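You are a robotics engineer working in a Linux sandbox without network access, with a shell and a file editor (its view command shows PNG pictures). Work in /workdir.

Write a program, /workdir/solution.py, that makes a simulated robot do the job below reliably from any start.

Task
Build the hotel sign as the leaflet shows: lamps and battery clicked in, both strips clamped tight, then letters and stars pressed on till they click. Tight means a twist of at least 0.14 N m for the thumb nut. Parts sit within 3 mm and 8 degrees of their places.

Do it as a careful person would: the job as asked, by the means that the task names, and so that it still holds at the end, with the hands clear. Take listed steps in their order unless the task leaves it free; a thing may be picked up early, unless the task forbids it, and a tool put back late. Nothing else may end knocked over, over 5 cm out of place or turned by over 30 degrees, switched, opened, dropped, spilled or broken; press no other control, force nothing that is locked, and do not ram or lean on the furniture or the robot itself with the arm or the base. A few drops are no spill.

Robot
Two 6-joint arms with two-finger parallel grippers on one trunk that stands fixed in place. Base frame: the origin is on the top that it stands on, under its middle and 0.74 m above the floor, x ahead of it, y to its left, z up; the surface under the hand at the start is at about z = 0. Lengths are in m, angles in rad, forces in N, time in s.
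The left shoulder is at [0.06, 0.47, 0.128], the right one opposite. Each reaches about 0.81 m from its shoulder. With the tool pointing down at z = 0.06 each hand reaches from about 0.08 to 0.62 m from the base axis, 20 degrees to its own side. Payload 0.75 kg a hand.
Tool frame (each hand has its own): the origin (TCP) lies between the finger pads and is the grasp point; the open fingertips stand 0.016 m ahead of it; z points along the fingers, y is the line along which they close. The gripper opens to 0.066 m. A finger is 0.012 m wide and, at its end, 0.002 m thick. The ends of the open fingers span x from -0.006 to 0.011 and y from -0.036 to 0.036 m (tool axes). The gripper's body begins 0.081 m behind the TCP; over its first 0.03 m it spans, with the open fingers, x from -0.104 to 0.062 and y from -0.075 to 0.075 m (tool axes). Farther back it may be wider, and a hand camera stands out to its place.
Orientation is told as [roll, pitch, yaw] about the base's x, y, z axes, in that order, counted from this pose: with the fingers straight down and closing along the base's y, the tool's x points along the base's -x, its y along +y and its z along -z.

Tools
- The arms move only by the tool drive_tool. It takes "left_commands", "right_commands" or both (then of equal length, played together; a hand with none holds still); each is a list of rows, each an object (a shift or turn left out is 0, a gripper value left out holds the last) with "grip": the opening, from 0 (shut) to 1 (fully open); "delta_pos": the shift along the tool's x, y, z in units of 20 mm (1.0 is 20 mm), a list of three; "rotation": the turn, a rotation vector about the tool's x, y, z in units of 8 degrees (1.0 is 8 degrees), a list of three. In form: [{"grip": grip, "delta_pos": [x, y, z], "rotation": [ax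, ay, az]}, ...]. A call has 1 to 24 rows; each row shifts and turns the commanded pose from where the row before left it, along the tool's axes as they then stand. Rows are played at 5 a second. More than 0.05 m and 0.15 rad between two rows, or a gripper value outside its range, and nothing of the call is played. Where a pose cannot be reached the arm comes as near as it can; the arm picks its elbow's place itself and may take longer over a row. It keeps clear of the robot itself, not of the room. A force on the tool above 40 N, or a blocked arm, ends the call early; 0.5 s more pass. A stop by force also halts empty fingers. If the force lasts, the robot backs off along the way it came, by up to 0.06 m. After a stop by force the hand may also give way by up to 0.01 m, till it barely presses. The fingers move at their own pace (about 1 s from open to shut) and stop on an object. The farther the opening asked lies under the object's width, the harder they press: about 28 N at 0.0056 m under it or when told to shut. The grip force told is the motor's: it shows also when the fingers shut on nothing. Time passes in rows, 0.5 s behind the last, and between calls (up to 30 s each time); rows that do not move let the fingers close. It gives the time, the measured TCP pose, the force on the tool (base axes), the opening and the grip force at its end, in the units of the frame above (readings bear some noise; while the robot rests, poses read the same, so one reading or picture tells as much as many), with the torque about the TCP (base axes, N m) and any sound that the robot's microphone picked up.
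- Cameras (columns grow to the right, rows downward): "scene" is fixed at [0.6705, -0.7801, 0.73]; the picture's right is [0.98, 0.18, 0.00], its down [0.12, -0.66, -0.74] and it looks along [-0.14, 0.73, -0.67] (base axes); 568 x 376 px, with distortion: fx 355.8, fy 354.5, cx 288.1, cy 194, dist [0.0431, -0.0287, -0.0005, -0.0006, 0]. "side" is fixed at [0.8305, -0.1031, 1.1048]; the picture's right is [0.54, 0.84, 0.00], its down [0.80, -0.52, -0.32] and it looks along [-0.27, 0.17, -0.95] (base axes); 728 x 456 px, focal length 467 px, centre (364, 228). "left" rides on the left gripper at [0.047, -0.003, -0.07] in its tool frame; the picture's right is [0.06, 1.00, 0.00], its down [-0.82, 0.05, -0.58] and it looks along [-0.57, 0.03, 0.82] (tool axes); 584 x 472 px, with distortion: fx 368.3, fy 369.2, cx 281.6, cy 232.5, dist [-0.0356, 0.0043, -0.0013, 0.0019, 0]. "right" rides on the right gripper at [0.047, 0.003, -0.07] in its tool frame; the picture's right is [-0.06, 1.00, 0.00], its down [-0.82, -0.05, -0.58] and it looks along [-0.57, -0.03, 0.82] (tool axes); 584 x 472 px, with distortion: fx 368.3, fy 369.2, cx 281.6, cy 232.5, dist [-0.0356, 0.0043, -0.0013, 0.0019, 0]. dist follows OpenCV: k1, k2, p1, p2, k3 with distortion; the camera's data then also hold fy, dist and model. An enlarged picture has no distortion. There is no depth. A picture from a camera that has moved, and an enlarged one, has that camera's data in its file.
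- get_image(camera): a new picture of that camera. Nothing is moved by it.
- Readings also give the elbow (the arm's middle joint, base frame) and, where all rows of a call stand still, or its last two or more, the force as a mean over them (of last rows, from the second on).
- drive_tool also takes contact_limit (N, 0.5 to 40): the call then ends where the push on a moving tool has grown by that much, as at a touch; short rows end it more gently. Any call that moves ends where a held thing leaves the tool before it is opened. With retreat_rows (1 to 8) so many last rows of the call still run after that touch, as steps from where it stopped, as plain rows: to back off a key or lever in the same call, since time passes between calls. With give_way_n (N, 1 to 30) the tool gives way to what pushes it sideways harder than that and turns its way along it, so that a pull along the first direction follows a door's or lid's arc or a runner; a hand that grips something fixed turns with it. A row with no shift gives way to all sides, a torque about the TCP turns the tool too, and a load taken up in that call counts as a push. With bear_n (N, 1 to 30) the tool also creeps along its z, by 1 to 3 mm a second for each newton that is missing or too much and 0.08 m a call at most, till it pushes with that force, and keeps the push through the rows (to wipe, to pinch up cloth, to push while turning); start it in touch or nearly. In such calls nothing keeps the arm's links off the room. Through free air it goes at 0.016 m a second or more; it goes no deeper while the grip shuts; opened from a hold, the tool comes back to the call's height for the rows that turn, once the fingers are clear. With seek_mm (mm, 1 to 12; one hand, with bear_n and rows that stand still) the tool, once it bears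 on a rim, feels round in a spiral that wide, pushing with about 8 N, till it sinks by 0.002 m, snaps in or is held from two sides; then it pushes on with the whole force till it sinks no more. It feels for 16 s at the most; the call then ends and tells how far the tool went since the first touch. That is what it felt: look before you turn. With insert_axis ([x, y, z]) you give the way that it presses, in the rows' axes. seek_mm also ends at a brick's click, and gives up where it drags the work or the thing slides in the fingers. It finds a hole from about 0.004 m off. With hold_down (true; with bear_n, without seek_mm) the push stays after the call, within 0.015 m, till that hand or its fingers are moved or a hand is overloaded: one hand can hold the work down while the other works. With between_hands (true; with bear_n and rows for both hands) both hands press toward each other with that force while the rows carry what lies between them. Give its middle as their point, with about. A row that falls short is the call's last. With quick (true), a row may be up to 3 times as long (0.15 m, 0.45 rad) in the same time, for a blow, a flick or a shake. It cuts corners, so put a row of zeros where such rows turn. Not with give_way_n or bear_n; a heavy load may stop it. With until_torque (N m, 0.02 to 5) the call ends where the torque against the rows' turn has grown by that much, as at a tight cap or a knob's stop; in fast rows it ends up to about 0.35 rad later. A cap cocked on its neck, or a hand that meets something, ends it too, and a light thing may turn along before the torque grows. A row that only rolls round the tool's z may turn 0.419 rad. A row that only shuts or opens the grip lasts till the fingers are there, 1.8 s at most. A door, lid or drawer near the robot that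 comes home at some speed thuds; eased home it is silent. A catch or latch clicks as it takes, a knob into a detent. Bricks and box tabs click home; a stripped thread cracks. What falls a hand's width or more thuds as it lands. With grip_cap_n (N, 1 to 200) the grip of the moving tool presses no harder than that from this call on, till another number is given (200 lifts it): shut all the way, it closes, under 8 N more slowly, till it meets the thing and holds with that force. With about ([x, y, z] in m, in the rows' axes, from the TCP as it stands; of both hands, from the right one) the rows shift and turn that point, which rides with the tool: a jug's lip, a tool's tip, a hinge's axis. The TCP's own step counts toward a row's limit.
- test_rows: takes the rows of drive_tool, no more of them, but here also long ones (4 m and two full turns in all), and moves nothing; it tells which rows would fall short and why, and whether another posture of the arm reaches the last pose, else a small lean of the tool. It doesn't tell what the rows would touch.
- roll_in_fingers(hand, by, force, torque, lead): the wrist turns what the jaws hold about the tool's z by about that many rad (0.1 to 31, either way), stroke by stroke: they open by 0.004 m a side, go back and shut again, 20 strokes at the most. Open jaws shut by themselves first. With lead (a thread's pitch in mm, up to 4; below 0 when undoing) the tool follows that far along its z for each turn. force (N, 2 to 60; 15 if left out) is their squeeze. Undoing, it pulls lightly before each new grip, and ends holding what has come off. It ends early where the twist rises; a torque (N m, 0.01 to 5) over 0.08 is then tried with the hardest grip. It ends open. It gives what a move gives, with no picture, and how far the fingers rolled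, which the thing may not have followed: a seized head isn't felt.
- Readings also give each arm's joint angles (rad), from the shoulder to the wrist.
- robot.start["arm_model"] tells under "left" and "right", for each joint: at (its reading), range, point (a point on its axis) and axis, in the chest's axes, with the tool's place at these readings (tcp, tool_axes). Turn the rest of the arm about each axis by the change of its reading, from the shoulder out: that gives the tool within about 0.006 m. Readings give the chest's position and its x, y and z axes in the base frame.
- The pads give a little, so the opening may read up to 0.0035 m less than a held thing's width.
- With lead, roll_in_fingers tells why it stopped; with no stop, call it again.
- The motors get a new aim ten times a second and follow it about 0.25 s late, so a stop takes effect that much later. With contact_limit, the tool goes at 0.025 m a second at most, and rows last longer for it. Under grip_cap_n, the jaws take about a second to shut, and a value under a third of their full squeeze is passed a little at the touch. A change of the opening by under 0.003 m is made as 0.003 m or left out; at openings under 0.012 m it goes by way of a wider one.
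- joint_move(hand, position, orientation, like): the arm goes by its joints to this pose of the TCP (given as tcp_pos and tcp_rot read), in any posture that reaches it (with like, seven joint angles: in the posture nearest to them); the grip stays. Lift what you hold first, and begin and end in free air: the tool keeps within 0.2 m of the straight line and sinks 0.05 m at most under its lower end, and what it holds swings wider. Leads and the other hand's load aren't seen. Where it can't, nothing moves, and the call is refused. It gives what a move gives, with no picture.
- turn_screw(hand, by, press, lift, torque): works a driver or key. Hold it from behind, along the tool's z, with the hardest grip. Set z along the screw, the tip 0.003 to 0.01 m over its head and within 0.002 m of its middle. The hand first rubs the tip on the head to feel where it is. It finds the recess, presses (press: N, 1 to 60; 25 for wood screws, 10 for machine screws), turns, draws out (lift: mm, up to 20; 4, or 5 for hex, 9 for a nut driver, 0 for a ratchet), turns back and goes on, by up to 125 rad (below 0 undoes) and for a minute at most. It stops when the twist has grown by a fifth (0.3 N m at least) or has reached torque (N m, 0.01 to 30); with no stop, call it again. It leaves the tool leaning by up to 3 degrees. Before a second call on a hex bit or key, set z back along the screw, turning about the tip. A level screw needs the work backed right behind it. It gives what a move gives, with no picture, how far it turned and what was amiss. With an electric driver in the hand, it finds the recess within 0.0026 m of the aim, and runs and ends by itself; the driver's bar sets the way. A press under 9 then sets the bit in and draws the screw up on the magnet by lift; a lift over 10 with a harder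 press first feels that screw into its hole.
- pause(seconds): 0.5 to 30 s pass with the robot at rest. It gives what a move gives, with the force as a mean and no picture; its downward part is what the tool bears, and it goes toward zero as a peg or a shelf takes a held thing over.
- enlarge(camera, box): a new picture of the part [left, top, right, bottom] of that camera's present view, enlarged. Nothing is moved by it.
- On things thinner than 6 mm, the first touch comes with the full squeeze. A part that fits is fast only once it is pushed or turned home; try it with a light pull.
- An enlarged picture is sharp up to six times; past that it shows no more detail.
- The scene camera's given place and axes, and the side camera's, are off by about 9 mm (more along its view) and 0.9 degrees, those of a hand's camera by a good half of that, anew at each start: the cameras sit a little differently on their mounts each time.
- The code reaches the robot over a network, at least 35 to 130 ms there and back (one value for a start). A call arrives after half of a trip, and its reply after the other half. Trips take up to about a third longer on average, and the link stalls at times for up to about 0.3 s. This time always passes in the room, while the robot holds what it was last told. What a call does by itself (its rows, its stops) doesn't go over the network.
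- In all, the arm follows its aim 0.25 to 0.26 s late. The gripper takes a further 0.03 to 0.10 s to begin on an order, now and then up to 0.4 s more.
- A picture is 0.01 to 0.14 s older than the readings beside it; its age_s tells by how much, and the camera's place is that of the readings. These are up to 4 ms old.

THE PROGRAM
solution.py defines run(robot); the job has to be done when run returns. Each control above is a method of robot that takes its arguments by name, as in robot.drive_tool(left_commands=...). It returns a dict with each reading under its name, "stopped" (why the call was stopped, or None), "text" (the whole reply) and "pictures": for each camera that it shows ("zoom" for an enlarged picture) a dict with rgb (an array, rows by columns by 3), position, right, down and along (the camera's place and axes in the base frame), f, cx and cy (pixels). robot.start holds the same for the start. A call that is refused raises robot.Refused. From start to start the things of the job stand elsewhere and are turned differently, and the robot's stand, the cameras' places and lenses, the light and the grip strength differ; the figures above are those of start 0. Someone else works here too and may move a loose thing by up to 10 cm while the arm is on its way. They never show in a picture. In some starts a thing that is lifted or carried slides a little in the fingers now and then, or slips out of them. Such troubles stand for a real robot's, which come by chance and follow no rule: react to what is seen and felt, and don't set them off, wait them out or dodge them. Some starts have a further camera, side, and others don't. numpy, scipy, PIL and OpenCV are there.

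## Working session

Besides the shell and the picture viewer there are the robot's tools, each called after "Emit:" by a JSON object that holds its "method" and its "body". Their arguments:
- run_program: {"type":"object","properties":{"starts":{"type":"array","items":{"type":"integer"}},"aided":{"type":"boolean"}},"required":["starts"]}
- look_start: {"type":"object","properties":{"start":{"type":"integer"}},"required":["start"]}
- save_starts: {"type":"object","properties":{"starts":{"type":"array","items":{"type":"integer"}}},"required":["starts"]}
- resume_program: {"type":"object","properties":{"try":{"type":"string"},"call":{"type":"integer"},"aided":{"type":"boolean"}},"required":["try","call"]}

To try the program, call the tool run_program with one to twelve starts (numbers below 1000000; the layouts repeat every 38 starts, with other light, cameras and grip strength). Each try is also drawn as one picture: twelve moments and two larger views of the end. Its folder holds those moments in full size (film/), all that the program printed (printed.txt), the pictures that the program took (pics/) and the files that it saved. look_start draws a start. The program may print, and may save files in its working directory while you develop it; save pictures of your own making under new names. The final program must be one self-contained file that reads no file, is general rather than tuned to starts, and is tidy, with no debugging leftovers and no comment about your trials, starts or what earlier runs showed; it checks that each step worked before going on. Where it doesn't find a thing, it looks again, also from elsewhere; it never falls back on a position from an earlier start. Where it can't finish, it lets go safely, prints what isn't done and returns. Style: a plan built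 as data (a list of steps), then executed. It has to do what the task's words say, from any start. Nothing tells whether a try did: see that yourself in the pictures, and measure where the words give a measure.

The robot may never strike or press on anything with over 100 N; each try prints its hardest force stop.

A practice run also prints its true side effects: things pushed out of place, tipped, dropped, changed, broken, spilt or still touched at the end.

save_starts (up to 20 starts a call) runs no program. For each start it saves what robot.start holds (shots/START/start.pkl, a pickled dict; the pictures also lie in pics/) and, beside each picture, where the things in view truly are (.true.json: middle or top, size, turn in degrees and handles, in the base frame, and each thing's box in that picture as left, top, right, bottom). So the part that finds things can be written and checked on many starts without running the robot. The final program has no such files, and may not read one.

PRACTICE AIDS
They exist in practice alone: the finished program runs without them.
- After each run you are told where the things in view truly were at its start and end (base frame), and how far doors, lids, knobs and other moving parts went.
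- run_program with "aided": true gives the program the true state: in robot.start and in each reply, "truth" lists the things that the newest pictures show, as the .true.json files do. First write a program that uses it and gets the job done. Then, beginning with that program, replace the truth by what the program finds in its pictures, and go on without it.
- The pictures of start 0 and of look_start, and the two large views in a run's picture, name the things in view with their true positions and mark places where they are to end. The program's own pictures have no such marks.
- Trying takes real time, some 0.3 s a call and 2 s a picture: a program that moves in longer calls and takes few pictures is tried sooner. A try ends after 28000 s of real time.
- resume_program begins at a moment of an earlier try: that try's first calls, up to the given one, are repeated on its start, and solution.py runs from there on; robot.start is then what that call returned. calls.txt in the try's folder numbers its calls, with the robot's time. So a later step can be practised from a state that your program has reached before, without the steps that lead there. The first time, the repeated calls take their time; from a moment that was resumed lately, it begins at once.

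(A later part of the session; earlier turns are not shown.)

```bash
cd /workdir && cat src/i_build.py
```

```text
# ---------------------------------------------------------------- handling the parts

# How far above its seat a part first meets its pegs (mm), and how far below that it is surely on them.
ENTRY = {"lamp": (7.4, 4), "battery": (7.4, 4), "letter strip": (13, 7), "star strip": (13, 7), "bar": (20, 7),
         "nut": (12, 6), "star": (7, 4), **dict.fromkeys(OUTLINES, (7, 4))}
FEELING = np.array([(0, 0), (0, 0), (0.8, 0), (-0.8, 0), (0, 0.8), (0, -0.8)]) * MM
PAD = frame(p=UP * 3.5 * MM - TIP)
STILL = spread((0.5, 0.3, 0.5), (0.5, 1, 0.5))
SLID = spread((3, 1.2, 3), (2, 7, 2.5))
NEAR = spread((1.5, 1.5, 1.5), (0.5, 0.5, 0.6))
SNUG, TIGHT = 0.17, 0.27


def apart(A, B):
    """How far the ends of the case lie from each other in these two poses."""
    ends = np.array([(-END, 0, 0), (END, 0, 0)]) * MM
    return np.linalg.norm(apply(A, ends) - apply(B, ends), axis=1).max()


class Builder(Planner):
    """The skills. Each checks its result and raises Trouble if that isn't as it should be."""

    def __init__(self, robot):
        super().__init__(robot)
        self.scene = np.zeros(3)

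    # seeing from near by

    def see_thing(self, hand, thing):
        fit = self.world.settle(hand.look(), thing.kind, thing.pose, spread((4, 4, 2.5), (0.5, 0.5, 2)))
        if fit.support < 0.55 or fit.share < 0.2:
            self.world.things.remove(thing)
            raise Trouble(f"the {thing.kind} isn't where it was")
        before, thing.pose = thing.pose, fit.pose
        return offset(before, fit.pose)

    def check_load(self, hand):
        if hand.width < hand.held - 3 * MM:
            raise Trouble(f"the {hand.load.kind} has slipped out of the fingers")

    def see_load(self, hand, doubt=STILL):
        """Find how the part lies in the fingers; gives the picture with that part blanked out."""
        self.check_load(hand)
        view, load = hand.look(), hand.load
        fit = view.track(load.shape, hand.pose @ hand.hold, carry(doubt, PAD @ hand.hold))
        if fit.support < max(0.55, hand.support - 0.1):
            slid = view.track(load.shape, hand.pose @ hand.hold, carry(doubt + 2 * SLID, PAD @ hand.hold), 5)
            fit = slid if slid.support > fit.support + 0.08 else fit
        if fit.support < 0.4:
            raise Trouble(f"the {load.kind} can't be made out in the fingers")
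        hand.hold, hand.support, load.pose = inv(hand.pose) @ fit.pose, fit.support, fit.pose
        view.hide(load.hull(view))
        return view

    def see_seat(self, hand, view, kind, seat, anew=False):
        """The frame of a seat, from the case and, for what goes on a strip, from that strip."""
        case = self.see_case(hand, view, NEAR * (4 if anew else 1), anew=anew)
        if case is None:
            raise Trouble("the case can't be made out")
        base = "star strip" if kind == "star" else "letter strip" if kind in OUTLINES else None
        if base:
            for other, place in self.world.built:
                if place[2, 3] > (RIM + 2) * MM:
                    view.hide(Thing(other, case @ place).hull(view))
            place = dict(self.world.built)[base]
            fit = view.fit(SHAPES[base], case @ place, spread((0.7, 0.7, 0.3), (0.1, 0.1, 0.2)), (4, 3, 2))
            case = fit.pose @ flat(0, -np.sign(place[1, 3]) * ROW * MM, -RIM * MM)
        return case @ seat

    def sight(self, hand, seat, anew=False):
        return self.see_seat(hand, self.see_load(hand), hand.load.kind, seat, anew)

    # taking and putting down

    def come_down(self, hand, T, opening):
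        hand.glide(T, grip=opening, step=0.015)
        for _ in range(3):
            miss = apply(T, TIP) - hand.tip
            if hand.reply["stopped"] or norm(miss[:2]) < 1.3 * MM and abs(miss[2]) < 2 * MM:
                break
            hand.inch(hand.tip, miss)
        if hand.reply["stopped"] or hand.tip[2] > apply(T, TIP)[2] + 5 * MM:
            raise Trouble("the fingers met something on their way down")

    def pick(self, thing, seat):
        """Take a thing in the way that suits its seat best, and give the hand that has it."""
        self.scene = thing.middle
        for _ in range(4):
            hand, T, opening = self.route(thing, seat)
            if not hand:
                raise OutOfReach(f"no way is seen to bring the {thing.kind} to its place")
            grip = inv(thing.pose) @ T
            self.travel(hand, above(T, CLEAR))
            hand.spread()
            change = self.see_thing(hand, thing)
            if norm(change[:3]) < 8 * MM and norm(change[3:]) < 6 * DEG:
                break
        hand.glide(above(thing.pose @ grip, 0.028))
        T, before = thing.pose @ grip, thing.middle
        change = self.see_thing(hand, thing)
        if norm(change[:3]) > 12 * MM or norm(change[3:]) > 30 * DEG:
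            raise Trouble(f"the {thing.kind} lies otherwise than it seemed to")
        T = thing.pose @ grip if norm(change[3:]) < 5 * DEG else shifted(T, thing.middle - before)
        if opening < hand.width - 0.01:
            hand.grip(opening)
        self.come_down(hand, T, opening)
        hand.load, hand.hold, hand.support, thing.origin = thing, inv(hand.pose) @ thing.pose, 0.0, thing.pose
        hand.grip(0)
        hand.held = max(hand.width, 8 * MM)
        self.check_load(hand)
        self.rise(hand, 0.11 if thing.kind in RAILED[:2] else CLEAR)
        askew = not np.isfinite(firmness(thing.kind, grip[None])[0])
        self.see_load(hand, SLID + askew * spread(1, (8, 4, 15)))
        return hand

    def let_go(self, hand):
        """Open the fingers as far as there is room for, and draw the hand back."""
        thing, hand.load = hand.load, None
        openings = np.minimum(hand.width + np.array([16, 12, 8, 5]) * MM, OPEN)
        over, _ = self.world.relief(thing).gaps(hand, np.tile(above(hand.pose, 2 * MM), (4, 1, 1)), openings)
        hand.grip(openings[np.argmax(np.r_[over[1][:3] >= 0, True])])
        if thing:
            thing.pose = hand.pose @ hand.hold
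        self.rise(hand)

    def put(self, hand, pose):
        thing, T = hand.load, pose @ inv(hand.hold)
        self.travel(hand, above(T, CLEAR))
        self.check_load(hand)
        self.scene = pose[:3, 3]
        hand.glide(above(T, 0.03), above(T, 0.01))
        hand.glide(above(T, -MM), step=0.004)
        self.let_go(hand)
        thing.pose = level(thing.pose, self.world.floor(thing.kind, level(thing.pose)))

    def fetch(self, kind, seat):
        """Get a part of this kind into a hand that can set it in; gives that hand and the seat as
        turned to suit it. On the way the part may be put down and taken anew."""
        if not self.world.of(kind):
            self.hunt(kind, self.home(kind), 40)
        if not self.world.of(kind):
            raise Trouble(f"no {kind} is to be found")
        thing = min(self.world.of(kind), key=lambda t: (t.misses, min(ease.grip(t.middle) for ease in self.ease.values())))
        thing.misses += 1
        for _ in range(4):
            hand = self.pick(thing, self.case.pose @ seat)
            _, _, pose, turn = self.onward(hand, thing, inv(hand.hold)[None], np.array([hand.width]), np.zeros(1),
                                           self.case.pose @ seat, 1.0)
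            if turn is not None:
                return hand, seat @ turn
            if pose is None:
                raise Trouble(f"the {kind} lies badly in the fingers")
            self.put(hand, pose)
        raise OutOfReach(f"the {kind} doesn't get into a hand that reaches its place")

    # setting in

    def heights(self, thing, target):
        """How far the lowest and the highest corner of a part's underside are over its seat."""
        x, y = every(*np.array([thing.shape.low, thing.shape.high]).T * 0.7)
        z = apply(inv(target) @ thing.pose, stack(x, y, 0.0))[:, 2]
        return z.min(), z.max()

    def aim(self, hand, seat, target, height, aside):
        """Bring the part square over its seat, its lowest corner at this height; gives the seat's frame as seen then."""
        thing = hand.load
        for _ in range(5):
            thing.pose = hand.pose @ hand.hold
            miss = apply(target, np.r_[aside, 0]) - thing.pose[:3, 3]
            miss[2] = height - self.heights(thing, target)[0]
            turn = -yaw_of(inv(target) @ thing.pose) * (thing.kind != "nut")
            if norm(miss[:2]) + abs(turn) * norm(thing.shape.high) * 0.7 < 0.8 * MM and abs(miss[2]) < 2.5 * MM:
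                break
            hand.inch(thing.pose[:3, 3], miss, turn)
            target = self.sight(hand, seat)
        return target

    def lower(self, hand, seat, target, height):
        """Lower the part straight toward this height over its seat; gives the seat's frame as seen then."""
        thing = hand.load
        thing.pose = hand.pose @ hand.hold
        miss = target[:3, 3] - thing.pose[:3, 3]
        hand.inch(thing.pose[:3, 3], np.r_[miss[:2], height - self.heights(thing, target)[1]])
        return self.sight(hand, seat)

    def enter(self, hand, seat, finish):
        """Thread the held part onto its pegs, then let finish bring it home; try again where either fails."""
        thing, attempt = hand.load, 0
        top, depth = np.array(ENTRY[thing.kind]) * MM
        self.travel(hand, above(self.case.pose @ seat @ inv(hand.hold), CLEAR))
        self.scene = apply(self.case.pose, seat[:3, 3])
        target = self.sight(hand, seat, anew=True)
        for again in range(9):
            askew = tilt_of(inv(target) @ thing.pose) > 3 * DEG or np.ptp(self.heights(thing, target)) > 4 * MM
            for height in (top + 0.02, top + 0.006) * (askew or not again):
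                T = above(target @ inv(hand.hold), height)
                if not np.isfinite(hand.strain(T)):
                    raise Trouble(f"the place of the {thing.kind} is no longer within reach")
                hand.glide(T, step=0.015)
                target = self.sight(hand, seat)
            if not np.isfinite(firmness(thing.kind, inv(hand.hold)[None], 3)[0]):
                raise Trouble(f"the {thing.kind} has slid in the fingers")
            aside = FEELING[attempt % len(FEELING)]
            target = self.aim(hand, seat, target, top + 0.0035, aside)
            target = self.lower(hand, seat, shifted(target, target[:3, :2] @ aside), top - depth)
            square = norm((inv(target) @ thing.pose)[:2, 3] - aside) < 1.4 * MM
            if square or self.threaded(thing, target):
                if finish(hand, seat, target, attempt):
                    return
                attempt, target = attempt + 1, self.sight(hand, seat)
            target = self.lower(hand, seat, target, top + 0.005)
        raise Trouble(f"the {thing.kind} doesn't go on")

    def threaded(self, thing, target):
        return self.heights(thing, target)[1] < (ENTRY[thing.kind][0] - 3) * MM

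    def press_home(self, hand, seat, target, attempt):
        """Press harder and harder till the click; the hardest only if the part has begun to go down."""
        thing, extra = hand.load, np.zeros(3)
        for force in (13, 20, 26, 32, 37, 44):
            thing.pose = hand.pose @ hand.hold
            stuck = force > 26 + 3 * attempt and not self.threaded(thing, target)
            if "snap" in hand.heard or hand.reply["stopped"] or stuck:
                break
            hand.bear(hand.tip, UP * force + extra)
            extra += 0.6 * (UP * force - hand.force)
        hand.bear(hand.tip, UP * 4)
        return "snap" in hand.heard and self.heights(thing, self.sight(hand, seat))[1] < 4 * MM

    def sink(self, hand, seat, target, attempt):
        if not self.threaded(hand.load, target):
            return False
        if hand.load.kind != "nut":
            hand.glide(above(target @ inv(hand.hold), MM), step=0.005)
        return True

    def keep(self, thing, seat):
        self.world.things.remove(thing)
        self.expected[thing.kind] -= 1
        self.world.build(self.world.built + [(thing.kind, seat)])

    # the steps

    def click(self, kind, seat):
        hand, seat = self.fetch(kind, seat)
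        thing, hand.heard = hand.load, ""
        self.enter(hand, seat, self.press_home)
        self.let_go(hand)
        self.keep(thing, seat)

    def lay(self, kind, seat):
        hand, seat = self.fetch(kind, seat)
        thing = hand.load
        self.enter(hand, seat, self.sink)
        self.let_go(hand)
        hand.spread()
        view, loose = hand.look(), spread((1, 1, 3), (1, 1, 0.5))
        fit = view.track(thing.shape, self.case.pose @ above(seat, 5 * MM * (kind == "nut")), NEAR + loose)
        thing.pose = fit.pose
        view.hide(thing.hull(view))
        camera, target = view.camera, self.see_seat(hand, view, kind, seat)
        thing.pose = view.camera @ inv(camera) @ fit.pose
        off = inv(target) @ thing.pose
        if fit.support < 0.5 or norm(off[:2, 3]) > 2.5 * MM or self.heights(thing, target)[1] > (9 if kind == "nut" else 2.5) * MM:
            raise Trouble(f"the {kind} hasn't come down on its seat")
        self.keep(thing, seat @ (flat(0, 0, off[2, 3]) if kind == "nut" else level(off, 0)))

    def see_nut(self, hand, seat):
        """Where the tool's axis should end to turn the nut, and how high the nut stands over its seat."""
        view, (_, last) = hand.look(), self.world.built[-1]
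        nut = Thing("nut", self.case.pose @ last)
        nut.pose = view.track(nut.shape, nut.pose, NEAR + spread((0.5, 0.5, 1.5), 0)).pose
        view.hide(nut.hull(view))
        camera, target = view.camera, self.see_seat(hand, view, "nut", seat)
        height = (inv(target) @ view.camera @ inv(camera) @ nut.pose)[2, 3]
        self.world.build(self.world.built[:-1] + [("nut", above(seat, max(height, 0)))])
        return target[:3, 3] + UP * NUT_GRIP, height

    def tighten(self, kind, seat):
        relief = self.world.relief()
        hand = min(self.hands, key=lambda h: self.spindle(h, self.case.pose @ seat, relief)[1])
        q, cost = self.spindle(hand, self.case.pose @ seat, relief)
        if not np.isfinite(cost):
            raise OutOfReach("no hand can turn the nut where it is")
        self.scene = apply(self.case.pose, seat[:3, 3])
        (first, last), upright = q[[0, -1], 5] - hand.error[5], hand.fk(q[0])
        self.travel(hand, above(upright, 0.06))
        hand.spread()
        for height in (0.025, 0.002):
            goal, _ = self.see_nut(hand, seat)
            hand.glide(frame(upright[:3, :3], goal + UP * (TIP[2] + height)), grip=32 * MM, step=0.015)
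        for _ in range(math.ceil(70 / (last - first))):
            for _ in range(3):
                goal, height = self.see_nut(hand, seat)
                point = apply(hand.pose, UP * TIP[2])
                if norm((goal - point) * (1, 1, 0.55)) < 1.4 * MM:
                    break
                hand.inch(point, goal - point)
            hand.grip(0)
            if abs(hand.width - 21 * MM) > 3 * MM:
                raise Trouble("the fingers haven't got hold of the nut")
            tight = self.twist(hand, last)
            hand.grip(32 * MM)
            if tight:
                self.rise(hand)
                if height > 2.5 * MM:
                    raise Trouble("the nut is stiff but not down")
                return self.world.build(self.world.built[:-1] + [("nut", seat)])
            for _ in range(3):
                if hand.tip[2] < goal[2] - 3.5 * MM:
                    hand.inch(hand.tip, UP * (goal[2] - hand.tip[2]))
            hand.roll(first)
        raise Trouble("the nut doesn't come tight")

    def twist(self, hand, last):
        """Turn the nut till the wrist is at its end or it is tight, which is then told."""
        hand.roll(last, until_torque=SNUG)
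        for _ in range(20):
            if hand.torque > TIGHT or hand.q[5] > last - 0.1:
                break
            hand.roll(hand.q[5] + 0.2)
        tight = hand.torque > TIGHT
        if hand.torque > 0.1:
            hand.roll(hand.q[5])
        return tight

    def bring(self, jobs, *later, urgency=0.0):
        """Drag the case to where the hands reach the places of these parts with ease."""
        for _ in range(8):
            drag, urgency = self.case_drag(jobs, list(later), urgency), 0.0
            if not drag:
                return
            self.drag(*drag)

    def drag(self, hand, hold, width, path):
        start, opening = self.case.pose, min(width + 12 * MM, OPEN)
        self.scene = start[:3, 3]
        self.travel(hand, above(start @ hold, CLEAR))
        hand.spread()
        case = self.see_seat(hand, hand.look(), "case", np.eye(4), anew=True)
        if apart(start, case) > 0.015:
            return
        hand.glide(above(case @ hold, 0.028), grip=opening)
        self.come_down(hand, self.see_seat(hand, hand.look(), "case", np.eye(4)) @ hold, opening)
        hold = inv(self.case.pose) @ hand.pose
        hand.grip(0)
        for part in np.array_split(path, math.ceil(len(path) / 5)):
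            if abs(hand.width - width) > 5 * MM or hand.reply["stopped"]:
                break
            hand.glide(*above(part @ hold, 1.5 * MM), step=0.016)
            self.case.pose = level(hand.pose @ inv(hold), 0)
            self.see_case(hand, hand.look(), spread((2, 2, 1), (0.3, 0.3, 4)), anew=False)
            if apart(self.case.pose, part[-1]) > 0.02:
                break
        hand.grip(min(hand.width + 12 * MM, OPEN))
        self.rise(hand)
        self.look_at_case(hand)

    def look_at_case(self, hand):
        for slant in (25, 40, 10):
            for view in self.peek(hand, self.case.pose[:3, 3], 0.25, slant * DEG):
                if self.see_case(hand, view, spread((5, 5, 1), (0.3, 0.3, 5))) is not None:
                    return
        raise Trouble("the case can't be made out")

    def clear(self):
        for hand in self.hands:
            self.park(hand)

    # after trouble

    def set_aside(self, hand):
        """Put down what a hand holds: on a free spot, where it came from, or else right below the hand."""
        thing = hand.load
        if hand.width > hand.held - 3 * MM:
            self.rise(hand)
            relief = self.world.relief(thing)
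            _, _, pose, _ = self.onward(hand, thing, inv(hand.hold)[None], np.array([hand.width]), np.zeros(1), None)
            for pose in [pose] * (pose is not None) + [thing.origin]:
                free = (relief.height(apply(pose, thing.shape.point), 1) < pose[2, 3] + 5 * MM).all()
                if free and np.isfinite(relief.cost(hand, above(pose, 3 * MM) @ inv(hand.hold), hand.width)):
                    return self.put(hand, pose)
            P = np.vstack([apply(hand.pose @ hand.hold, thing.shape.point), hand.tip])
            hand.glide(shifted(hand.pose, -UP * (P[:, 2] - relief.height(P, 1)).min()), step=0.008)
        self.scene = hand.tip
        self.let_go(hand)
        self.world.things.remove(thing)

    def recover(self):
        """Empty the hands and look again at the case and at the place where things went wrong."""
        for hand in self.hands:
            if hand.load:
                self.set_aside(hand)
            elif hand.tip[2] < CLEAR - 0.01:
                self.let_go(hand)
        if not self.world.of("case"):
            return
        self.look_at_case(self.nearer(self.case.middle))
        hand = self.nearer(self.scene)
        for view in self.peek(hand, self.scene * (1, 1, 0), 0.28):
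            self.world.check(view)
            self.find_all([view], anywhere=True)
        for kind in self.expected:
            if kind not in FURNITURE:
                self.hunt(kind, self.scene, 6)
```

```bash
cd /workdir && cat src/h_plan.py src/j_run.py exp/dbg.py mk.sh
```

```text
# ---------------------------------------------------------------- choosing grips and ways

def either_height(*grips):
    return [(x, y, z, way, width, dislike + extra) for x, y, way, width, dislike in grips
            for z, extra in ((5, 0), (7, 0.3))]


# Where the fingertips go (mm), the direction in which they close (degrees), the width, the dislike.
STRIP_GRIPS = [(0, 0, 0.3, 90, 50, 0)]
CASE_GRIPS = [(x, 0, 12, 90, 26, 0) for x in (-105, -55, 0, 55, 105)] \
    + [(x, y, 13, 0, 21, 0.3) for x in (-131.5, 131.5) for y in (-ROW, ROW)]
GRIPS = {
    "lamp": either_height((0, 0, 90, 18, 0), (0, 0, 0, 42, 0.2)),
    "battery": either_height((0, 0, 90, 28, 0), (0, 0, 0, 56, 0.3)),
    "letter strip": STRIP_GRIPS,
    "star strip": STRIP_GRIPS,
    "bar": [(0, 0, 1, 0, 20, 0)],
    "nut": [(0, 0, 4, way, 22, 0) for way in range(0, 180, 30)],
    "H": either_height((0, 0, 0, 34, 0), (-12, 0, 90, 40, 2), (12, 0, 90, 40, 2)),
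    "O": either_height((0, 0, 0, 34, 0), (0, 0, 90, 40, 0.1)),
    "T": either_height((0, 0, 90, 40, 0), (0, 0, 0, 10, 0.2)),
    "E": either_height((-10, 0, 90, 40, 0), (-2.5, 0, 0, 29, 0.6)),
    "L": either_height((-11, 0, 90, 40, 0), (-12, 2, 0, 10, 0.2)),
    "star": [(3 * math.cos(way * DEG), 3 * math.sin(way * DEG), 4.5, way, 32, 0) for way in range(90, 450, 72)],
}
LAID = RAILED + ("nut",)
LEANS = np.array([0, 8, 15, 22, 28, 33, 37, 40, 43, 46, 55, 62, 70])
RELAY, DRAG = 1.5, 2.0
STRIDE, FOOTING = 0.015, 0.13
OUTLINE = Shape(14).mark(box(-142, 142, -61, 61), 15, ANY).solid(box(0, 1, 0, 1), 0).done().point
SPIN, NUT_GRIP = np.arange(-2.8, 2.81, 0.2), 7.5 * MM


def holds_of(grips, most=46):
    """Frames of the tool on a thing, with the width and the dislike of each."""
    x, y, z, way, width, dislike = np.array(grips, float).T
    leans = LEANS[LEANS <= most] * DEG
    k, flip, lean = every(np.arange(len(x)), (-90, 90), np.r_[-leans[1:], leans])
    T = tool_at(stack(x[k], y[k], z[k] + 4 * np.abs(np.sin(lean))) * MM, (way[k] + flip) * DEG, lean)
    return shifted(T, T[:, :3, 2] * (3.5 * MM, 3.5 * MM, 0)), width[k] * MM, dislike[k]


def firmness(kind, holds, slack=0.0):
    """How little these holds are liked for setting a thing in; infinite where they aren't a proper grip."""
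    x, y, z, way, _, dislike = np.array(GRIPS[kind], float).T
    pad = apply(holds, [TIP - UP * 3.5 * MM])[:, 0] / MM
    closing = np.c_[np.cos(way * DEG), np.sin(way * DEG), 0 * way]
    if kind == "nut":
        square, aside = np.abs(holds[:, 2:3, 1]) < 0.1, np.linalg.norm(pad[:, :2], axis=1, keepdims=True) + 0 * x
    else:
        square = np.abs(holds[:, :3, 1] @ closing.T) > math.cos((7 + slack) * DEG)
        aside = np.abs((pad[:, :1] - x) * closing[:, 1] - (pad[:, 1:2] - y) * closing[:, 0])
    along, higher = aside < 5.5 + slack + 8 * (kind in RAILED), np.abs(pad[:, 2:] - 3.2 - z)
    return np.where(square & along & (higher < 3.2 + slack / 2 + 2.3 * (kind in LAID)), dislike, np.inf).min(1)


def turns_of(kind):
    fold = SYMMETRY.get(kind, 1)
    return flat(0, 0, 0, np.arange(fold) * TURN / fold)


def onto(base, step):
    """Poses in the plane, as x, y and yaw, that lie at these steps from a base."""
    c, s = np.cos(base[..., 2]), np.sin(base[..., 2])
    return base + stack(c * step[..., 0] - s * step[..., 1], s * step[..., 0] + c * step[..., 1], step[..., 2])


def drags_of(grips):
    """Where the case goes, step by step, when it is dragged by each grip in each direction. The grip
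    can't twist it against its friction, so it is given the turn that it takes by itself."""
    x, y = np.array(grips)[:, None, :2].transpose(2, 0, 1) * MM
    dx, dy = STRIDE * np.cos(np.arange(16) * TURN / 16), STRIDE * np.sin(np.arange(16) * TURN / 16)
    turn = (x * dy - y * dx) / (FOOTING ** 2 + x ** 2 + y ** 2)
    poses = [np.zeros(turn.shape + (3,))]
    for _ in range(15):
        poses.append(onto(poses[-1], onto(stack(x + dx, y + dy, turn), stack(-x, -y, 0.0))))
    return np.stack(poses[1:], 2)


def longest_run(good):
    edges = np.flatnonzero(np.diff(np.r_[0, good, 0])).reshape(-1, 2)
    return slice(*max(edges, key=np.ptp, default=(0, 0)))


def reach(hand, T, opening, relief):
    """How awkward it is to come down to these poses of the tool."""
    lean = np.arccos(np.clip(-T[..., 2, 2], -1, 1)) / (30 * DEG)
    cost = relief.cost(hand, T, opening) + lean ** 2 * np.where(T[..., 2, 0] < 0, 0.7, 0.35)
    cost += 2 * np.abs(T[..., 2, 1])
    reached = np.isfinite(cost)
    cost[reached] += 0.3 * relief.cost(hand, above(T[reached], CLEAR), OPEN)
    return cost


class Ease:
    """A table of how awkward it is for a hand to grip at each place, for each direction in which the
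    fingers close, and to turn a nut there. Only the leaflet counts as being in the way."""

    CORNER, CELL, FINE, WORST = np.array([0.225, -0.5]), 0.025, 4, 9.0

    def __init__(self, hand, leaflets):
        x, y, way, lean = np.meshgrid(np.arange(22), np.arange(41), np.arange(24) * 15 * DEG,
                                      np.array([0, -15, 15, -28, 28, -37, 35]) * DEG, indexing="ij", sparse=True)
        relief, R = Relief(leaflets), tool_at((0, 0, 0), way + TURN / 4, lean)
        tips = stack(x, y, 0) * self.CELL + np.r_[self.CORNER, 0.025]
        cost = np.array([reach(hand, shifted(R[0], row), 45 * MM, relief) for row in tips])
        upright = cost[..., 0]
        share = np.isfinite(upright).mean(-1)
        spin = np.where(share > 0.33, 2 * upright.min(-1) + 2 * (1 - share), np.inf)
        cost = cost.min(-1).reshape(22, 41, 2, 12).min(2)
        table = np.minimum(np.dstack([cost, cost.min(-1), spin]), self.WORST).astype(np.float32)
        self.table = ndimage.zoom(table, [((n - 1) * self.FINE + 1) / n for n in (22, 41)] + [1], order=1)

    def at(self, xy, column):
        i, j = np.moveaxis(np.rint((xy[..., :2] - self.CORNER) * (self.FINE / self.CELL)).astype(int), -1, 0)
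        inside = (i >= 0) & (i < self.table.shape[0]) & (j >= 0) & (j < self.table.shape[1])
        return np.where(inside, self.table[i * inside, j * inside, column], self.WORST)

    def grip(self, xy, way=None):
        return self.at(xy, 12 if way is None else np.rint(way / (15 * DEG)).astype(int) % 12)

    def spin(self, xy):
        return self.at(xy, 13)


class Planner(Scout):
    """Weighs grips, places to put a thing down on its way, and places for the case."""

    def look_round(self):
        self.survey()
        self.ease = {hand: Ease(hand, self.world.of("leaflet")) for hand in self.hands}

    def picks(self, hand, thing):
        """Poses of the tool for taking a thing, with their openings, widths and costs."""
        toppled = tilt_of(thing.pose) > TOPPLED
        holds, width, dislike = holds_of(GRIPS[thing.kind], 70 if toppled else 46)
        ways = [(thing.pose, 15 * MM, 0), (thing.pose, 7 * MM, 0.5)]
        if not toppled and thing.kind not in RAILED:
            upright = flat(*thing.middle[:2], thing.pose[2, 3], yaw_of(thing.pose))
            nearer = unit((hand.shoulder - thing.middle) * (1, 1, 0)) * MM
            ways += [(shifted(upright, short * nearer) @ flat(0, 0, 0, twist * DEG), 22 * MM, 0.6 + abs(twist) / 15 + short / 4)
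                     for twist in (-30, -15, 0, 15, 30) for short in (0, 7)]
        T = np.concatenate([pose @ holds for pose, _, _ in ways])
        opening = np.concatenate([np.minimum(width + extra, OPEN) for _, extra, _ in ways])
        cost = np.concatenate([0.3 * dislike + extra for _, _, extra in ways])
        P = apply(thing.pose, thing.shape.point)
        sunk = np.clip(np.percentile(self.world.ground().height(P) - P[:, 2], 95), 0, 3 * MM)
        cost += reach(hand, shifted(T, UP * sunk), opening, self.world.relief(thing))
        good = np.isfinite(cost)
        return T[good], opening[good], np.tile(width, len(ways))[good], cost[good]

    def seating(self, hand, kind, holds, width, seat, relief):
        """Costs of setting a thing in with these holds, for each way round that it fits."""
        cost = np.tile(firmness(kind, holds), (len(turns_of(kind)), 1))
        firm, seat = np.isfinite(cost[0]), above(seat, 3 * MM * (kind in LAID))
        cost[:, firm] += 2 * reach(hand, seat @ turns_of(kind)[:, None] @ holds[firm], width[firm] + 4 * MM, relief)
        return cost

    def spots(self, radius, *without):
        """Level places within the working area that have this much room round them."""
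        relief = self.world.relief(*without)
        height = relief.maps[0] * np.float32(relief.STEP)
        even = cv2.morphologyEx(height, cv2.MORPH_GRADIENT, np.ones((3, 3))) < 1.5 * MM
        room = cv2.distanceTransform((even & (height < 9 * MM)).astype(np.uint8), cv2.DIST_L2, 3) * MM
        P = stack(*every(np.arange(0.30, 0.62, 0.0125), np.arange(-0.42, 0.43, 0.0125)), 0)
        j, i = np.round((P[:, :2] - relief.corner) / MM).astype(int).T
        P[:, 2] = height[i, j]
        good = (room[i, j] > radius + 6 * MM) & (relief.from_leaflet(P) > radius + 0.02)
        return P[good], 20 * np.maximum(radius + 0.03 - room[i, j][good], 0)

    def rests(self, giver, thing, seat):
        """Poses in which a hand may put a thing down, and what it costs to go on from each to the seat."""
        kind, relief, chosen = thing.kind, self.world.relief(thing), []
        places, tight = self.spots(min(norm(thing.shape.high), 0.032), thing)
        for taker in self.hands:
            for k in np.argsort(self.ease[giver].grip(places) + self.ease[taker].grip(places) + tight):
                if len(chosen) < (7 if taker is self.left else 12) and all(norm(places[k] - c) > 0.03 for c in chosen):
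                    chosen.append(places[k])
        k, yaw = every(np.arange(len(chosen)), np.arange(18) * 20 * DEG)
        poses = flat(*np.reshape(chosen, (-1, 3))[k].T, yaw)
        under = relief.height(apply(poses, thing.shape.point[::5]), 2)
        poses = poses[(np.abs(under - poses[:, 2:3, 3]) < 1.5 * MM).all(1)]
        holds, width, _ = holds_of(GRIPS[kind], 37)
        cost = np.full(len(poses), np.inf if seat is not None else 0.0)
        for hand in self.hands if seat is not None else ():
            last = self.seating(hand, kind, holds, width, seat, relief).min(0)
            best = [i for i in np.argsort(last)[:16] if np.isfinite(last[i])]
            take = reach(hand, poses[:, None] @ holds[best], np.minimum(width[best] + 15 * MM, OPEN), relief)
            cost = np.minimum(cost, (take + last[best]).min(1, initial=np.inf))
        poses, cost = poses[np.isfinite(cost)], cost[np.isfinite(cost)] + RELAY
        if tilt_of(thing.pose) > TOPPLED:
            rocked = frame(rx(np.array([-25, 25]) * DEG), UP * thing.shape.high[1] * math.sin(25 * DEG))
            poses, cost = (poses[:, None] @ rocked).reshape(-1, 4, 4), np.repeat(cost, 2)
        return poses, cost

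    def onward(self, hand, thing, holds, width, before, seat, reluctance=0.0):
        """The best way on with one of these holds: its cost, the hold's index, the pose to bring the
        thing to, and the turn in its seat, which is None if that pose is only a rest."""
        relief, best = self.world.relief(thing), (np.inf, None, None, None)
        if seat is not None and len(holds):
            cost = before + self.seating(hand, thing.kind, holds, width, seat, relief)
            turn, k = np.unravel_index(cost.argmin(), cost.shape)
            if np.isfinite(cost.min()):
                best = cost.min(), k, seat @ turns_of(thing.kind)[turn], turns_of(thing.kind)[turn]
        if len(holds) and best[0] > before.min() + RELAY + 0.5 + reluctance:
            poses, after = self.rests(hand, thing, seat)
            some = np.argsort(before)[:30]
            cost = reach(hand, poses[:, None] @ holds[some], np.minimum(width[some] + 10 * MM, OPEN), relief)
            cost += before[some] + after[:, None] + reluctance
            if cost.min(initial=np.inf) < best[0]:
                rest, k = np.unravel_index(cost.argmin(), cost.shape)
                best = cost.min(), some[k], poses[rest], None
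        return best

    def route(self, thing, seat):
        """The best start for bringing a thing to its seat: hand, pose of the tool and opening."""
        best = np.inf, (None, None, None)
        for hand in sorted(self.hands, key=lambda h: norm(h.shoulder - thing.middle)):
            T, opening, width, cost = self.picks(hand, thing)
            cost += 0.1 * np.abs(hand.ik(T) - hand.q).max(1, initial=0)
            if cost.min(initial=np.inf) < best[0]:
                total, k, _, _ = self.onward(hand, thing, inv(thing.pose) @ T, width, cost, seat)
                if total < best[0]:
                    best = total, (hand, T[k], opening[k])
        return best[1]

    def spindle(self, hand, seat, relief):
        """Joint angles that turn the upright tool about a nut, as far as it is free to, and their cost."""
        q = np.tile(hand.ik(frame(DOWN, seat[:3, 3] + UP * (TIP[2] + NUT_GRIP))), (len(SPIN), 1))
        q[:, 5] = SPIN
        cost = relief.cost(hand, hand.fk(q), 34 * MM)
        run = longest_run(np.isfinite(cost))
        if run.stop - run.start < 8 or norm(hand.fk(q[0])[:2, 3] - seat[:2, 3]) > MM:
            return q[:0], np.inf
        return q[run], 2 * cost[run].mean() + 2 * (1 - len(cost[run]) / len(SPIN))

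    # the case

    def case_grips(self):
        strips = [(x, seat[1, 3] / MM, RIM + 0.5, 90, 50, 0) for kind, seat in self.world.built
                  if kind in RAILED[:2] for x in (-95, -45, 0, 45, 95)]
        return strips or CASE_GRIPS

    def crowding(self, relief, xy, yaw):
        """How close the case comes to other things at these places: 0 with room round it, 40 and more touching."""
        P = apply(flat(xy[..., 0], xy[..., 1], 0, yaw), OUTLINE)
        gap = relief.from_leaflet(P).min(-1)
        hits = [(relief.height(P, margin) > MM).any(-1) | (gap < 0.012 + MARGINS[margin] * MM) for margin in (1, 3, 5)]
        outside = (P[..., 0].min(-1) < 0.26) | (xy[..., 0] > 0.62) | (np.abs(P[..., 1]).max(-1) > 0.4)
        return 40 * hits[0] + 6 * (hits[1] | outside) + 0.5 * hits[2]

    def labour(self, jobs, xy, yaw):
        """How hard it is to set these parts in with the case at each of these places."""
        places, tight = self.spots(0.027, self.case)
        shared = np.min([sum(self.ease[hand].grip(places, way * DEG) for hand in self.hands)
                         for way in range(0, 180, 15)], 0) + tight
        cases, relay = flat(xy[..., 0], xy[..., 1], 0, yaw), np.full(yaw.shape, 20.0)
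        for k in np.argsort(shared)[:200:3]:
            covered = (np.abs(((places[k] - cases[..., None, :3, 3]) @ cases[..., :3, :2])[..., 0, :]) < (0.18, 0.10)).all(-1)
            relay = np.where(covered, relay, np.minimum(relay, RELAY + shared[k]))
        total = 0
        for kind, seat in jobs:
            owner, point = self.nearer(self.home(kind)), (cases @ seat[:, 3])[..., :2]
            passing = relay + 5 * (kind in RAILED[:2])
            ways = {way: dislike for _, _, _, way, _, dislike in sorted(GRIPS[kind], key=lambda g: -g[5])}
< truncated 101 characters >hand is not owner)
                             for hand in self.hands for way, dislike in ways.items()], 0)
            if kind == "nut":
                total += 2 * np.min([self.ease[hand].spin(point) for hand in self.hands], 0)
        return total

    def case_moves(self, jobs, later):
        """Drags of the case that lead, in a few of them, to where these jobs are easier, best first.
        The jobs of later on count too, as the case is easier to shift than to turn."""
        relief, here, grips = self.world.relief(self.case), self.case.pose, self.case_grips()
        size, cell = np.array([45, 45, 48]), np.array([0.0125, 0.0125, TURN / 48])
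        start = np.r_[here[:2, 3], yaw_of(here)]
        grid = start + (stack(*np.indices(size)) - size // 2) * cell
        toll = np.array([self.crowding(relief, row[..., :2], row[..., 2]) for row in grid])
        free, goal = toll < (1 if (toll < 1).sum() > 300 else 7), np.full(size, np.inf)
        free[tuple(size // 2)] = True
        for some in [jobs] + later:
            labour = np.full(size, 200.0)
            labour[free] = self.labour(some, grid[free][:, :2], grid[free][:, 2])
            goal = np.where(free, labour, np.inf) if some is jobs else goal + np.minimum(
                labour, np.minimum(labour.min((0, 1)) + 2 * DRAG, labour.min() + 6 * DRAG))
        slips, points, ways = drags_of(grips), np.array(grips)[:, None, None, :2] * MM, np.array(grips)[:, 3, None, None] * DEG
        states, spent, first, best = start[None], np.zeros(1), None, {}
        for _ in range(4):
            ends = onto(states[:, None, None, None], slips)
            index = np.rint((ends - start) / cell).astype(int) + size // 2
            index = np.ravel_multi_index(np.moveaxis(index, -1, 0), size, mode=("clip", "clip", "wrap"))
            tips = onto(ends, np.concatenate([points, ways[..., None]], -1))
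            awkward = np.min([np.maximum.accumulate(self.ease[hand].grip(tips, tips[..., 2]), -1) for hand in self.hands], 0)
            cost = DRAG + awkward * np.where(awkward > 4, 5, 0.7) + np.cumsum(0.03 + 0.05 * toll.ravel()[index], -1)
            cost = (spent[:, None, None, None] + cost).reshape(len(states), -1)
            first = np.arange(cost.size)[None] if first is None else np.broadcast_to(first[:, None], cost.shape)
            cost, first, index, ends = cost.ravel(), first.ravel(), index.ravel(), ends.reshape(-1, 3)
            total = cost + goal.ravel()[index]
            for k in np.argsort(total)[:3000]:
                best[first[k]] = min(total[k], best.get(first[k], np.inf))
            order = np.flatnonzero(np.isfinite(total))
            if not len(order):
                break
            order = order[np.argsort(cost[order])]
            coarse = np.ravel_multi_index(np.array(np.unravel_index(index[order], size)) // 2, size)
            order = order[np.unique(coarse, return_index=True)[1]]
            order = order[np.argsort(cost[order] + 0.15 * goal.ravel()[index[order]])[:250]]
            states, spent, first = ends[order], cost[order], first[order]
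        for action in sorted(best, key=best.get)[:80]:
            grip, way, last = np.unravel_index(action, slips.shape[:3])
            yield best[action] - goal[tuple(size // 2)], grips[grip], onto(start, slips[grip, way, :last + 1])

    def case_drag(self, jobs, later, urgency):
        """The best drag that a hand can really make: hand, hold, width and the poses of the case; or None."""
        relief = self.world.relief(self.case)
        for loss, grip, path in self.case_moves(jobs, later):
            if loss > urgency:
                break
            crowding = self.crowding(relief, path[:, :2], path[:, 2])
            if crowding[2:].max(initial=0) < 40 and crowding[-1] <= max(crowding[0], 6.5):
                holds, width, _ = holds_of([grip], 40)
                poses, opening, options = flat(path[:, 0], path[:, 1], 0, path[:, 2]), min(width[0] + 12 * MM, OPEN), []
                for hand in self.hands:
                    cost = reach(hand, self.case.pose @ holds, opening, self.world.relief())
                    for k in np.flatnonzero(np.isfinite(cost)):
                        T = poses @ holds[k]
                        if np.abs(np.diff(hand.ik(T), axis=0)).max(initial=0) < 1:
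                            options.append((cost[k] + reach(hand, T, opening, relief).max(), hand, holds[k]))
                cost, hand, hold = min(options, key=lambda option: option[0], default=(np.inf, None, None))
                if np.isfinite(cost):
                    return hand, hold, width[0], poses
        return None


# ---------------------------------------------------------------- the plan

Step = namedtuple("Step", "title skill arguments")


def make_plan():
    def places(kind, z, *xys):
        return [(kind, flat(x * MM, y * MM, z * MM)) for x, y in xys]

    lamps, battery = places("lamp", BED, *LAMP_PLACES), places("battery", BED, BATTERY_PLACE)
    strips = places("letter strip", RIM, (0, -ROW)) + places("star strip", RIM, (0, ROW))
    bars = places("bar", RIM + STRIP, (-END, 0), (END, 0))
    nuts = places("nut", RIM + STRIP + BAR, (-END, 0), (END, 0))
    letters = [job for letter, x in LETTER_X.items() for job in places(letter, RIM + STRIP, (x, -ROW))]
    stars = places("star", RIM + STRIP, *((x, ROW) for x in STAR_X))
    return [
        Step("look round", Builder.look_round, ()),
        Step("set the case within reach", Builder.bring, (lamps, battery + strips + bars + nuts, letters + stars)),
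        *(Step("click in a lamp", Builder.click, job) for job in lamps),
        Step("set the case within reach", Builder.bring, (battery + strips + bars + nuts, letters + stars)),
        *(Step("click in the battery", Builder.click, job) for job in battery),
        *(Step(f"lay on the {job[0]}", Builder.lay, job) for job in strips),
        *(Step("lay on a clamp bar", Builder.lay, job) for job in bars),
        *(step for job in nuts for step in (Step("put on a thumb nut", Builder.lay, job),
                                            Step("tighten that nut", Builder.tighten, job))),
        Step("set the case within reach", Builder.bring, (letters + stars,)),
        *(Step(f"press on the {job[0]}", Builder.click, job) for job in letters + stars),
        Step("take the hands away", Builder.clear, ()),
    ]


def perform(builder, step, tries=6):
    """Do a step, with a fresh look and a new try after each trouble; tells whether it got done."""
    trouble = None
    for _ in range(tries):
        try:
            if trouble:
                builder.recover()
            if isinstance(trouble, OutOfReach):
                builder.bring([step.arguments] * 3, urgency=5.0)
            step.skill(builder, *step.arguments)
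            return True
        except (Trouble, builder.robot.Refused) as error:
            trouble = error
            print(f"{step.title}: {error}")
    return False


def run(robot):
    builder, plan = Builder(robot), make_plan()
    for k, step in enumerate(plan):
        if not perform(builder, step):
            print("Not done:", "; ".join(s.title for s in plan[k:-1]))
            perform(builder, Step("let go", Builder.recover, ()), 2)
            perform(builder, plan[-1], 2)
            return
    print("The sign is built.")


import time, pickle, resource
_LOG=open('log.txt','w',buffering=1)
np.set_printoptions(precision=1,suppress=True,linewidth=220)
def log(*a): print(*a,file=_LOG)
def six(d): return np.r_[d[:3]/MM,d[3:]/DEG]
def p4(T): return np.r_[T[:3,3]/MM,yaw_of(T)/DEG,tilt_of(T)/DEG]
def ints(a): return np.round(a).astype(int)
def lean_of(T): return round(math.acos(np.clip(-T[2,2],-1,1))/DEG*(1 if T[2,0]>=0 else -1))
_CALLS=[0]; _DEPTH=[0]
def _note(s,tag,r,q0):
    n=s.name
    extra=[(k,v) for k,v in r.items() if not k.startswith(('left','right','chest','time','text','stopped','pictures','truth','stops so'))]
    log('    ',n[0],tag,'#%d'%_CALLS[0],'t',r['time'],'tip',s.tip*1000,'dq',ints((s.q-q0)*1000),'lag',ints((s.aim-s.q)*1000),'F',s.force,'Mz',r[n+'_moment'][2],'w %.1f'%(s.width*1000),r[n+'_gripper_force'],r['stopped'] or '',extra or '')
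def _wrap(name):
    f=getattr(Hand,name)
    def g(s,*a,**k):
        q0=s.q; _DEPTH[0]+=1
        try: r=f(s,*a,**k)
        finally: _DEPTH[0]-=1
        if not _DEPTH[0]: _note(s,name,s.reply,q0)
        return r
    setattr(Hand,name,g)
for _n in ('jump','play','glide','inch','bear','roll','grip'): _wrap(_n)
_N=[0]; _LAST=[]
def shot(v,items,tag,keep=False):
    im=np.clip(v.rgb,0,255).astype(np.uint8)[:,:,::-1].copy()
    free=v.free; v.free=getattr(v,'free0',free)
    _N[0]+=1
    pickle.dump(dict(png=cv2.imencode('.png',im)[1],f=v.f,c=v.c,free=cv2.imencode('.png',v.free)[1],camera=v.camera,poses=[T for _,T in items],built=_B[0].world.built if _B else []),open(f'v{_N[0]:03d}_{tag}.pkl','wb'))
    for shape,T in items:
        _,uv,n,col,w,J=v.edges(shape,T)
        if not len(uv): continue
        gap,clear=v.match(uv,n,col,2)
        for p,g,c in zip(uv,gap,clear):
            x,y=p.round().astype(int)
            cv2.rectangle(im,(x,y),(x,y),(0,255,0) if abs(g)<1 and c>0.4 else (255,0,255),-1)
    v.free=free
    cv2.imwrite(f'v{_N[0]:03d}_{tag}.jpg',im,[1,90]); return 'v%03d'%_N[0]
def dump(sc,name='world.pkl'):
    pickle.dump(dict(things=[(t.kind,t.pose,t.shape is TRAY) for t in sc.world.things],state=sc.calibration.state),open(name,'wb'))
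def after(cls,name):
    def deco(h):
        f=getattr(cls,name)
        def g(s,*a,**k):
            try: r=f(s,*a,**k)
            except Trouble as e:
                if not hasattr(e,'seen'):
                    e.seen=1; log('!!! TROUBLE in',name,e,shot(_LAST[0],[(t.shape,t.pose) for t in _B[0].world.things],'trouble') if _LAST else '')
                raise
            h(s,r,*a,**k); return r
        setattr(cls,name,g)
    return deco
_B=[]; _FIT=[]
@after(Hand,'look')
def _(s,v): _LAST[:]=[v]; v.free0=v.free.copy()
@after(View,'track')
def _(s,f,*a,**k): _FIT[:]=[f]
@after(World,'settle')
def _(s,f,*a,**k): _FIT[:]=[f]
@after(World,'find')
def _(s,out,views,wanted,*a,**k):
    if any(n>0 for n in wanted.values()): log('  find',{k:n for k,n in wanted.items() if n>0},' | '.join('%s %.2f/%.2f %s'%(o.kind,o.fit.support,o.fit.share,ints(p4(o.pose))) for o in out))
@after(Scout,'find_all')
def _(s,r,views,**k): log('  shots',*[shot(v,[(t.shape,t.pose) for t in s.world.things],'survey') for v in views])
_CS=['']
@after(Scout,'see_case')
def _(s,T,h,v,*a,**k):
    _CS[0]='case %.2f %s'%(_FIT[0].support,None if T is None else p4(T))
    if T is None or not h.load and k.get('anew',True): log('  ',_CS[0],'err',h.error/DEG,shot(v,[(s.case.shape,s.case.pose if T is None else T)],'case'))
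@after(Scout,'survey')
def _(s,r): dump(s)
@after(Planner,'route')
def _(s,r,thing,seat): log('  route',thing.kind,ints(p4(thing.pose)),r[0] and (r[0].name,'lean',lean_of(r[1]),'open',round(r[2]*1000),'tip',ints(apply(inv(thing.pose)@r[1],TIP)*1000).tolist(),'elbow %.2f'%r[0].ik(r[1])[2]))
@after(Planner,'onward')
def _(s,r,hand,thing,holds,*a):
    if len(holds)==1: log('  onward %.1f'%r[0],r[2] is not None and (ints(p4(r[2])).tolist(),'SEAT' if r[3] is not None else 'REST','lean',lean_of(r[2]@holds[0]),'elbow %.2f'%hand.ik(r[2]@holds[0])[2]),'tip',apply(holds[0],TIP)*1000,'firm',firmness(thing.kind,holds))
@after(Planner,'case_drag')
def _(s,r,*a): log('  DRAG',ints(p4(s.case.pose)),r and ('->',ints(p4(r[3][-1])).tolist(),r[0].name,ints(apply(r[1],TIP)*1000).tolist(),'lean',lean_of(r[1]),len(r[3])))
@after(Builder,'see_thing')
def _(s,r,hand,thing): log('  thing %.2f'%_FIT[0].support,p4(thing.pose),'change',six(r),shot(_LAST[0],[(thing.shape,thing.pose)],'thing'))
@after(Builder,'see_load')
def _(s,v,hand,doubt=None):
    if doubt is not None: log('  load %.2f'%hand.support,'K',hand.hold[:3,3]*1000,shot(v,[(hand.load.shape,hand.load.pose)],'load'))
@after(Builder,'sight')
def _(s,T,hand,seat,anew=False):
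    P=hand.pose@hand.hold
    log('  sight %.2f rel'%hand.support,six(offset(T,P)),'K',hand.hold[:3,3]*1000,_CS[0],shot(_LAST[0],[(hand.load.shape,P),(s.case.shape,T@inv(seat))],'sight'))
@after(Builder,'see_nut')
def _(s,r,hand,*a): log('  nut height %.1f'%(r[1]*1000),'miss',(r[0]-apply(hand.pose,UP*TIP[2]))*1000,_CS[0],shot(_LAST[0],[(s.case.shape,s.case.pose)],'nut'))
@after(Builder,'keep')
def _(s,r,thing,seat): log('  KEPT',thing.kind,p4(seat),shot(_LAST[0],[(s.case.shape,s.case.pose)],'kept'))
for _n in ('pick','put','fetch','enter','click','lay','tighten','bring','drag','recover'): after(Builder,_n)(lambda *a,**k:None)
class _Counted:
    def __init__(s,r): s.r=r; s.start=r.start; s.Refused=r.Refused
    def __getattr__(s,n):
        f=getattr(s.r,n)
        def g(*a,**k):
            try: out=f(*a,**k)
            except s.Refused as e: log('!!! REFUSED',n,e); raise
            _CALLS[0]+=1; return out
        return g
def _save(b,k):
    r=b.robot; rel=b.world.reliefs; b.world.reliefs={}; b.robot=None
    for h in b.hands: h.robot=None
    st=dict(things=[(t.kind,t.pose,t.shape is TRAY,t.misses) for t in b.world.things],built=b.world.built,expected=b.expected,cal=(b.calibration.state,b.calibration.doubt,[b.calibration.last[h] for h in b.hands]),
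        hands=[{k:v for k,v in h.__dict__.items() if k not in('reply','error')} for h in b.hands],step=k,calls=_CALLS[0])
    pickle.dump(st,open(f'step{k:02d}.pkl','wb')); b.robot=r; b.world.reliefs=rel
    for h in b.hands: h.robot=r
def _restore(robot,f):
    st=pickle.load(open(f,'rb')); b=Builder.__new__(Builder); b.robot=robot; b.world=World(); b.scene=np.zeros(3); b.expected=st['expected']
    for k,T,tr,m in st['things']:
        t=Thing(k,T); t.misses=m; b.world.things.append(t)
        if tr: t.shape=TRAY
    b.world.build(st['built']); hs=[]
    for d in st['hands']:
        h=Hand.__new__(Hand); h.__dict__.update(d); h.robot=robot; h.reply=dict(stopped=None); hs.append(h)
    b.hands=b.left,b.right=tuple(hs); c=b.calibration=Calibration(b.hands); c.state[:]=st['cal'][0]; c.doubt=st['cal'][1]; c.known=True; c.last=dict(zip(hs,st['cal'][2]))
    b.ease={h:Ease(h,b.world.of('leaflet')) for h in b.hands}
    _CALLS[0]=st['calls']; return b,st['step']
RESUME=None; STOP=99; TRIES=3
def run(robot):
    robot=_Counted(robot); plan=make_plan()
    b,k0=_restore(robot,RESUME) if RESUME else (Builder(robot),0)
    _B[:]=[b]
    for k,step in list(enumerate(plan))[k0:STOP]:
        if k: _save(b,k)
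        log('STEP',k,step.title,'call',_CALLS[0],'t',max(h.reply.get('time',0) for h in b.hands),'cpu %.0f MB %.0f'%(time.process_time(),resource.getrusage(resource.RUSAGE_SELF).ru_maxrss/1024))
        if not perform(b,step,TRIES): print('FAILED at',k,step.title); log('FAILED'); return
    log('DONE'); print('DONE')
#!/bin/bash
cd /workdir; cat src/[a-m]_*.py exp/dbg.py "$@" > solution.py; python3 -m py_compile solution.py
```

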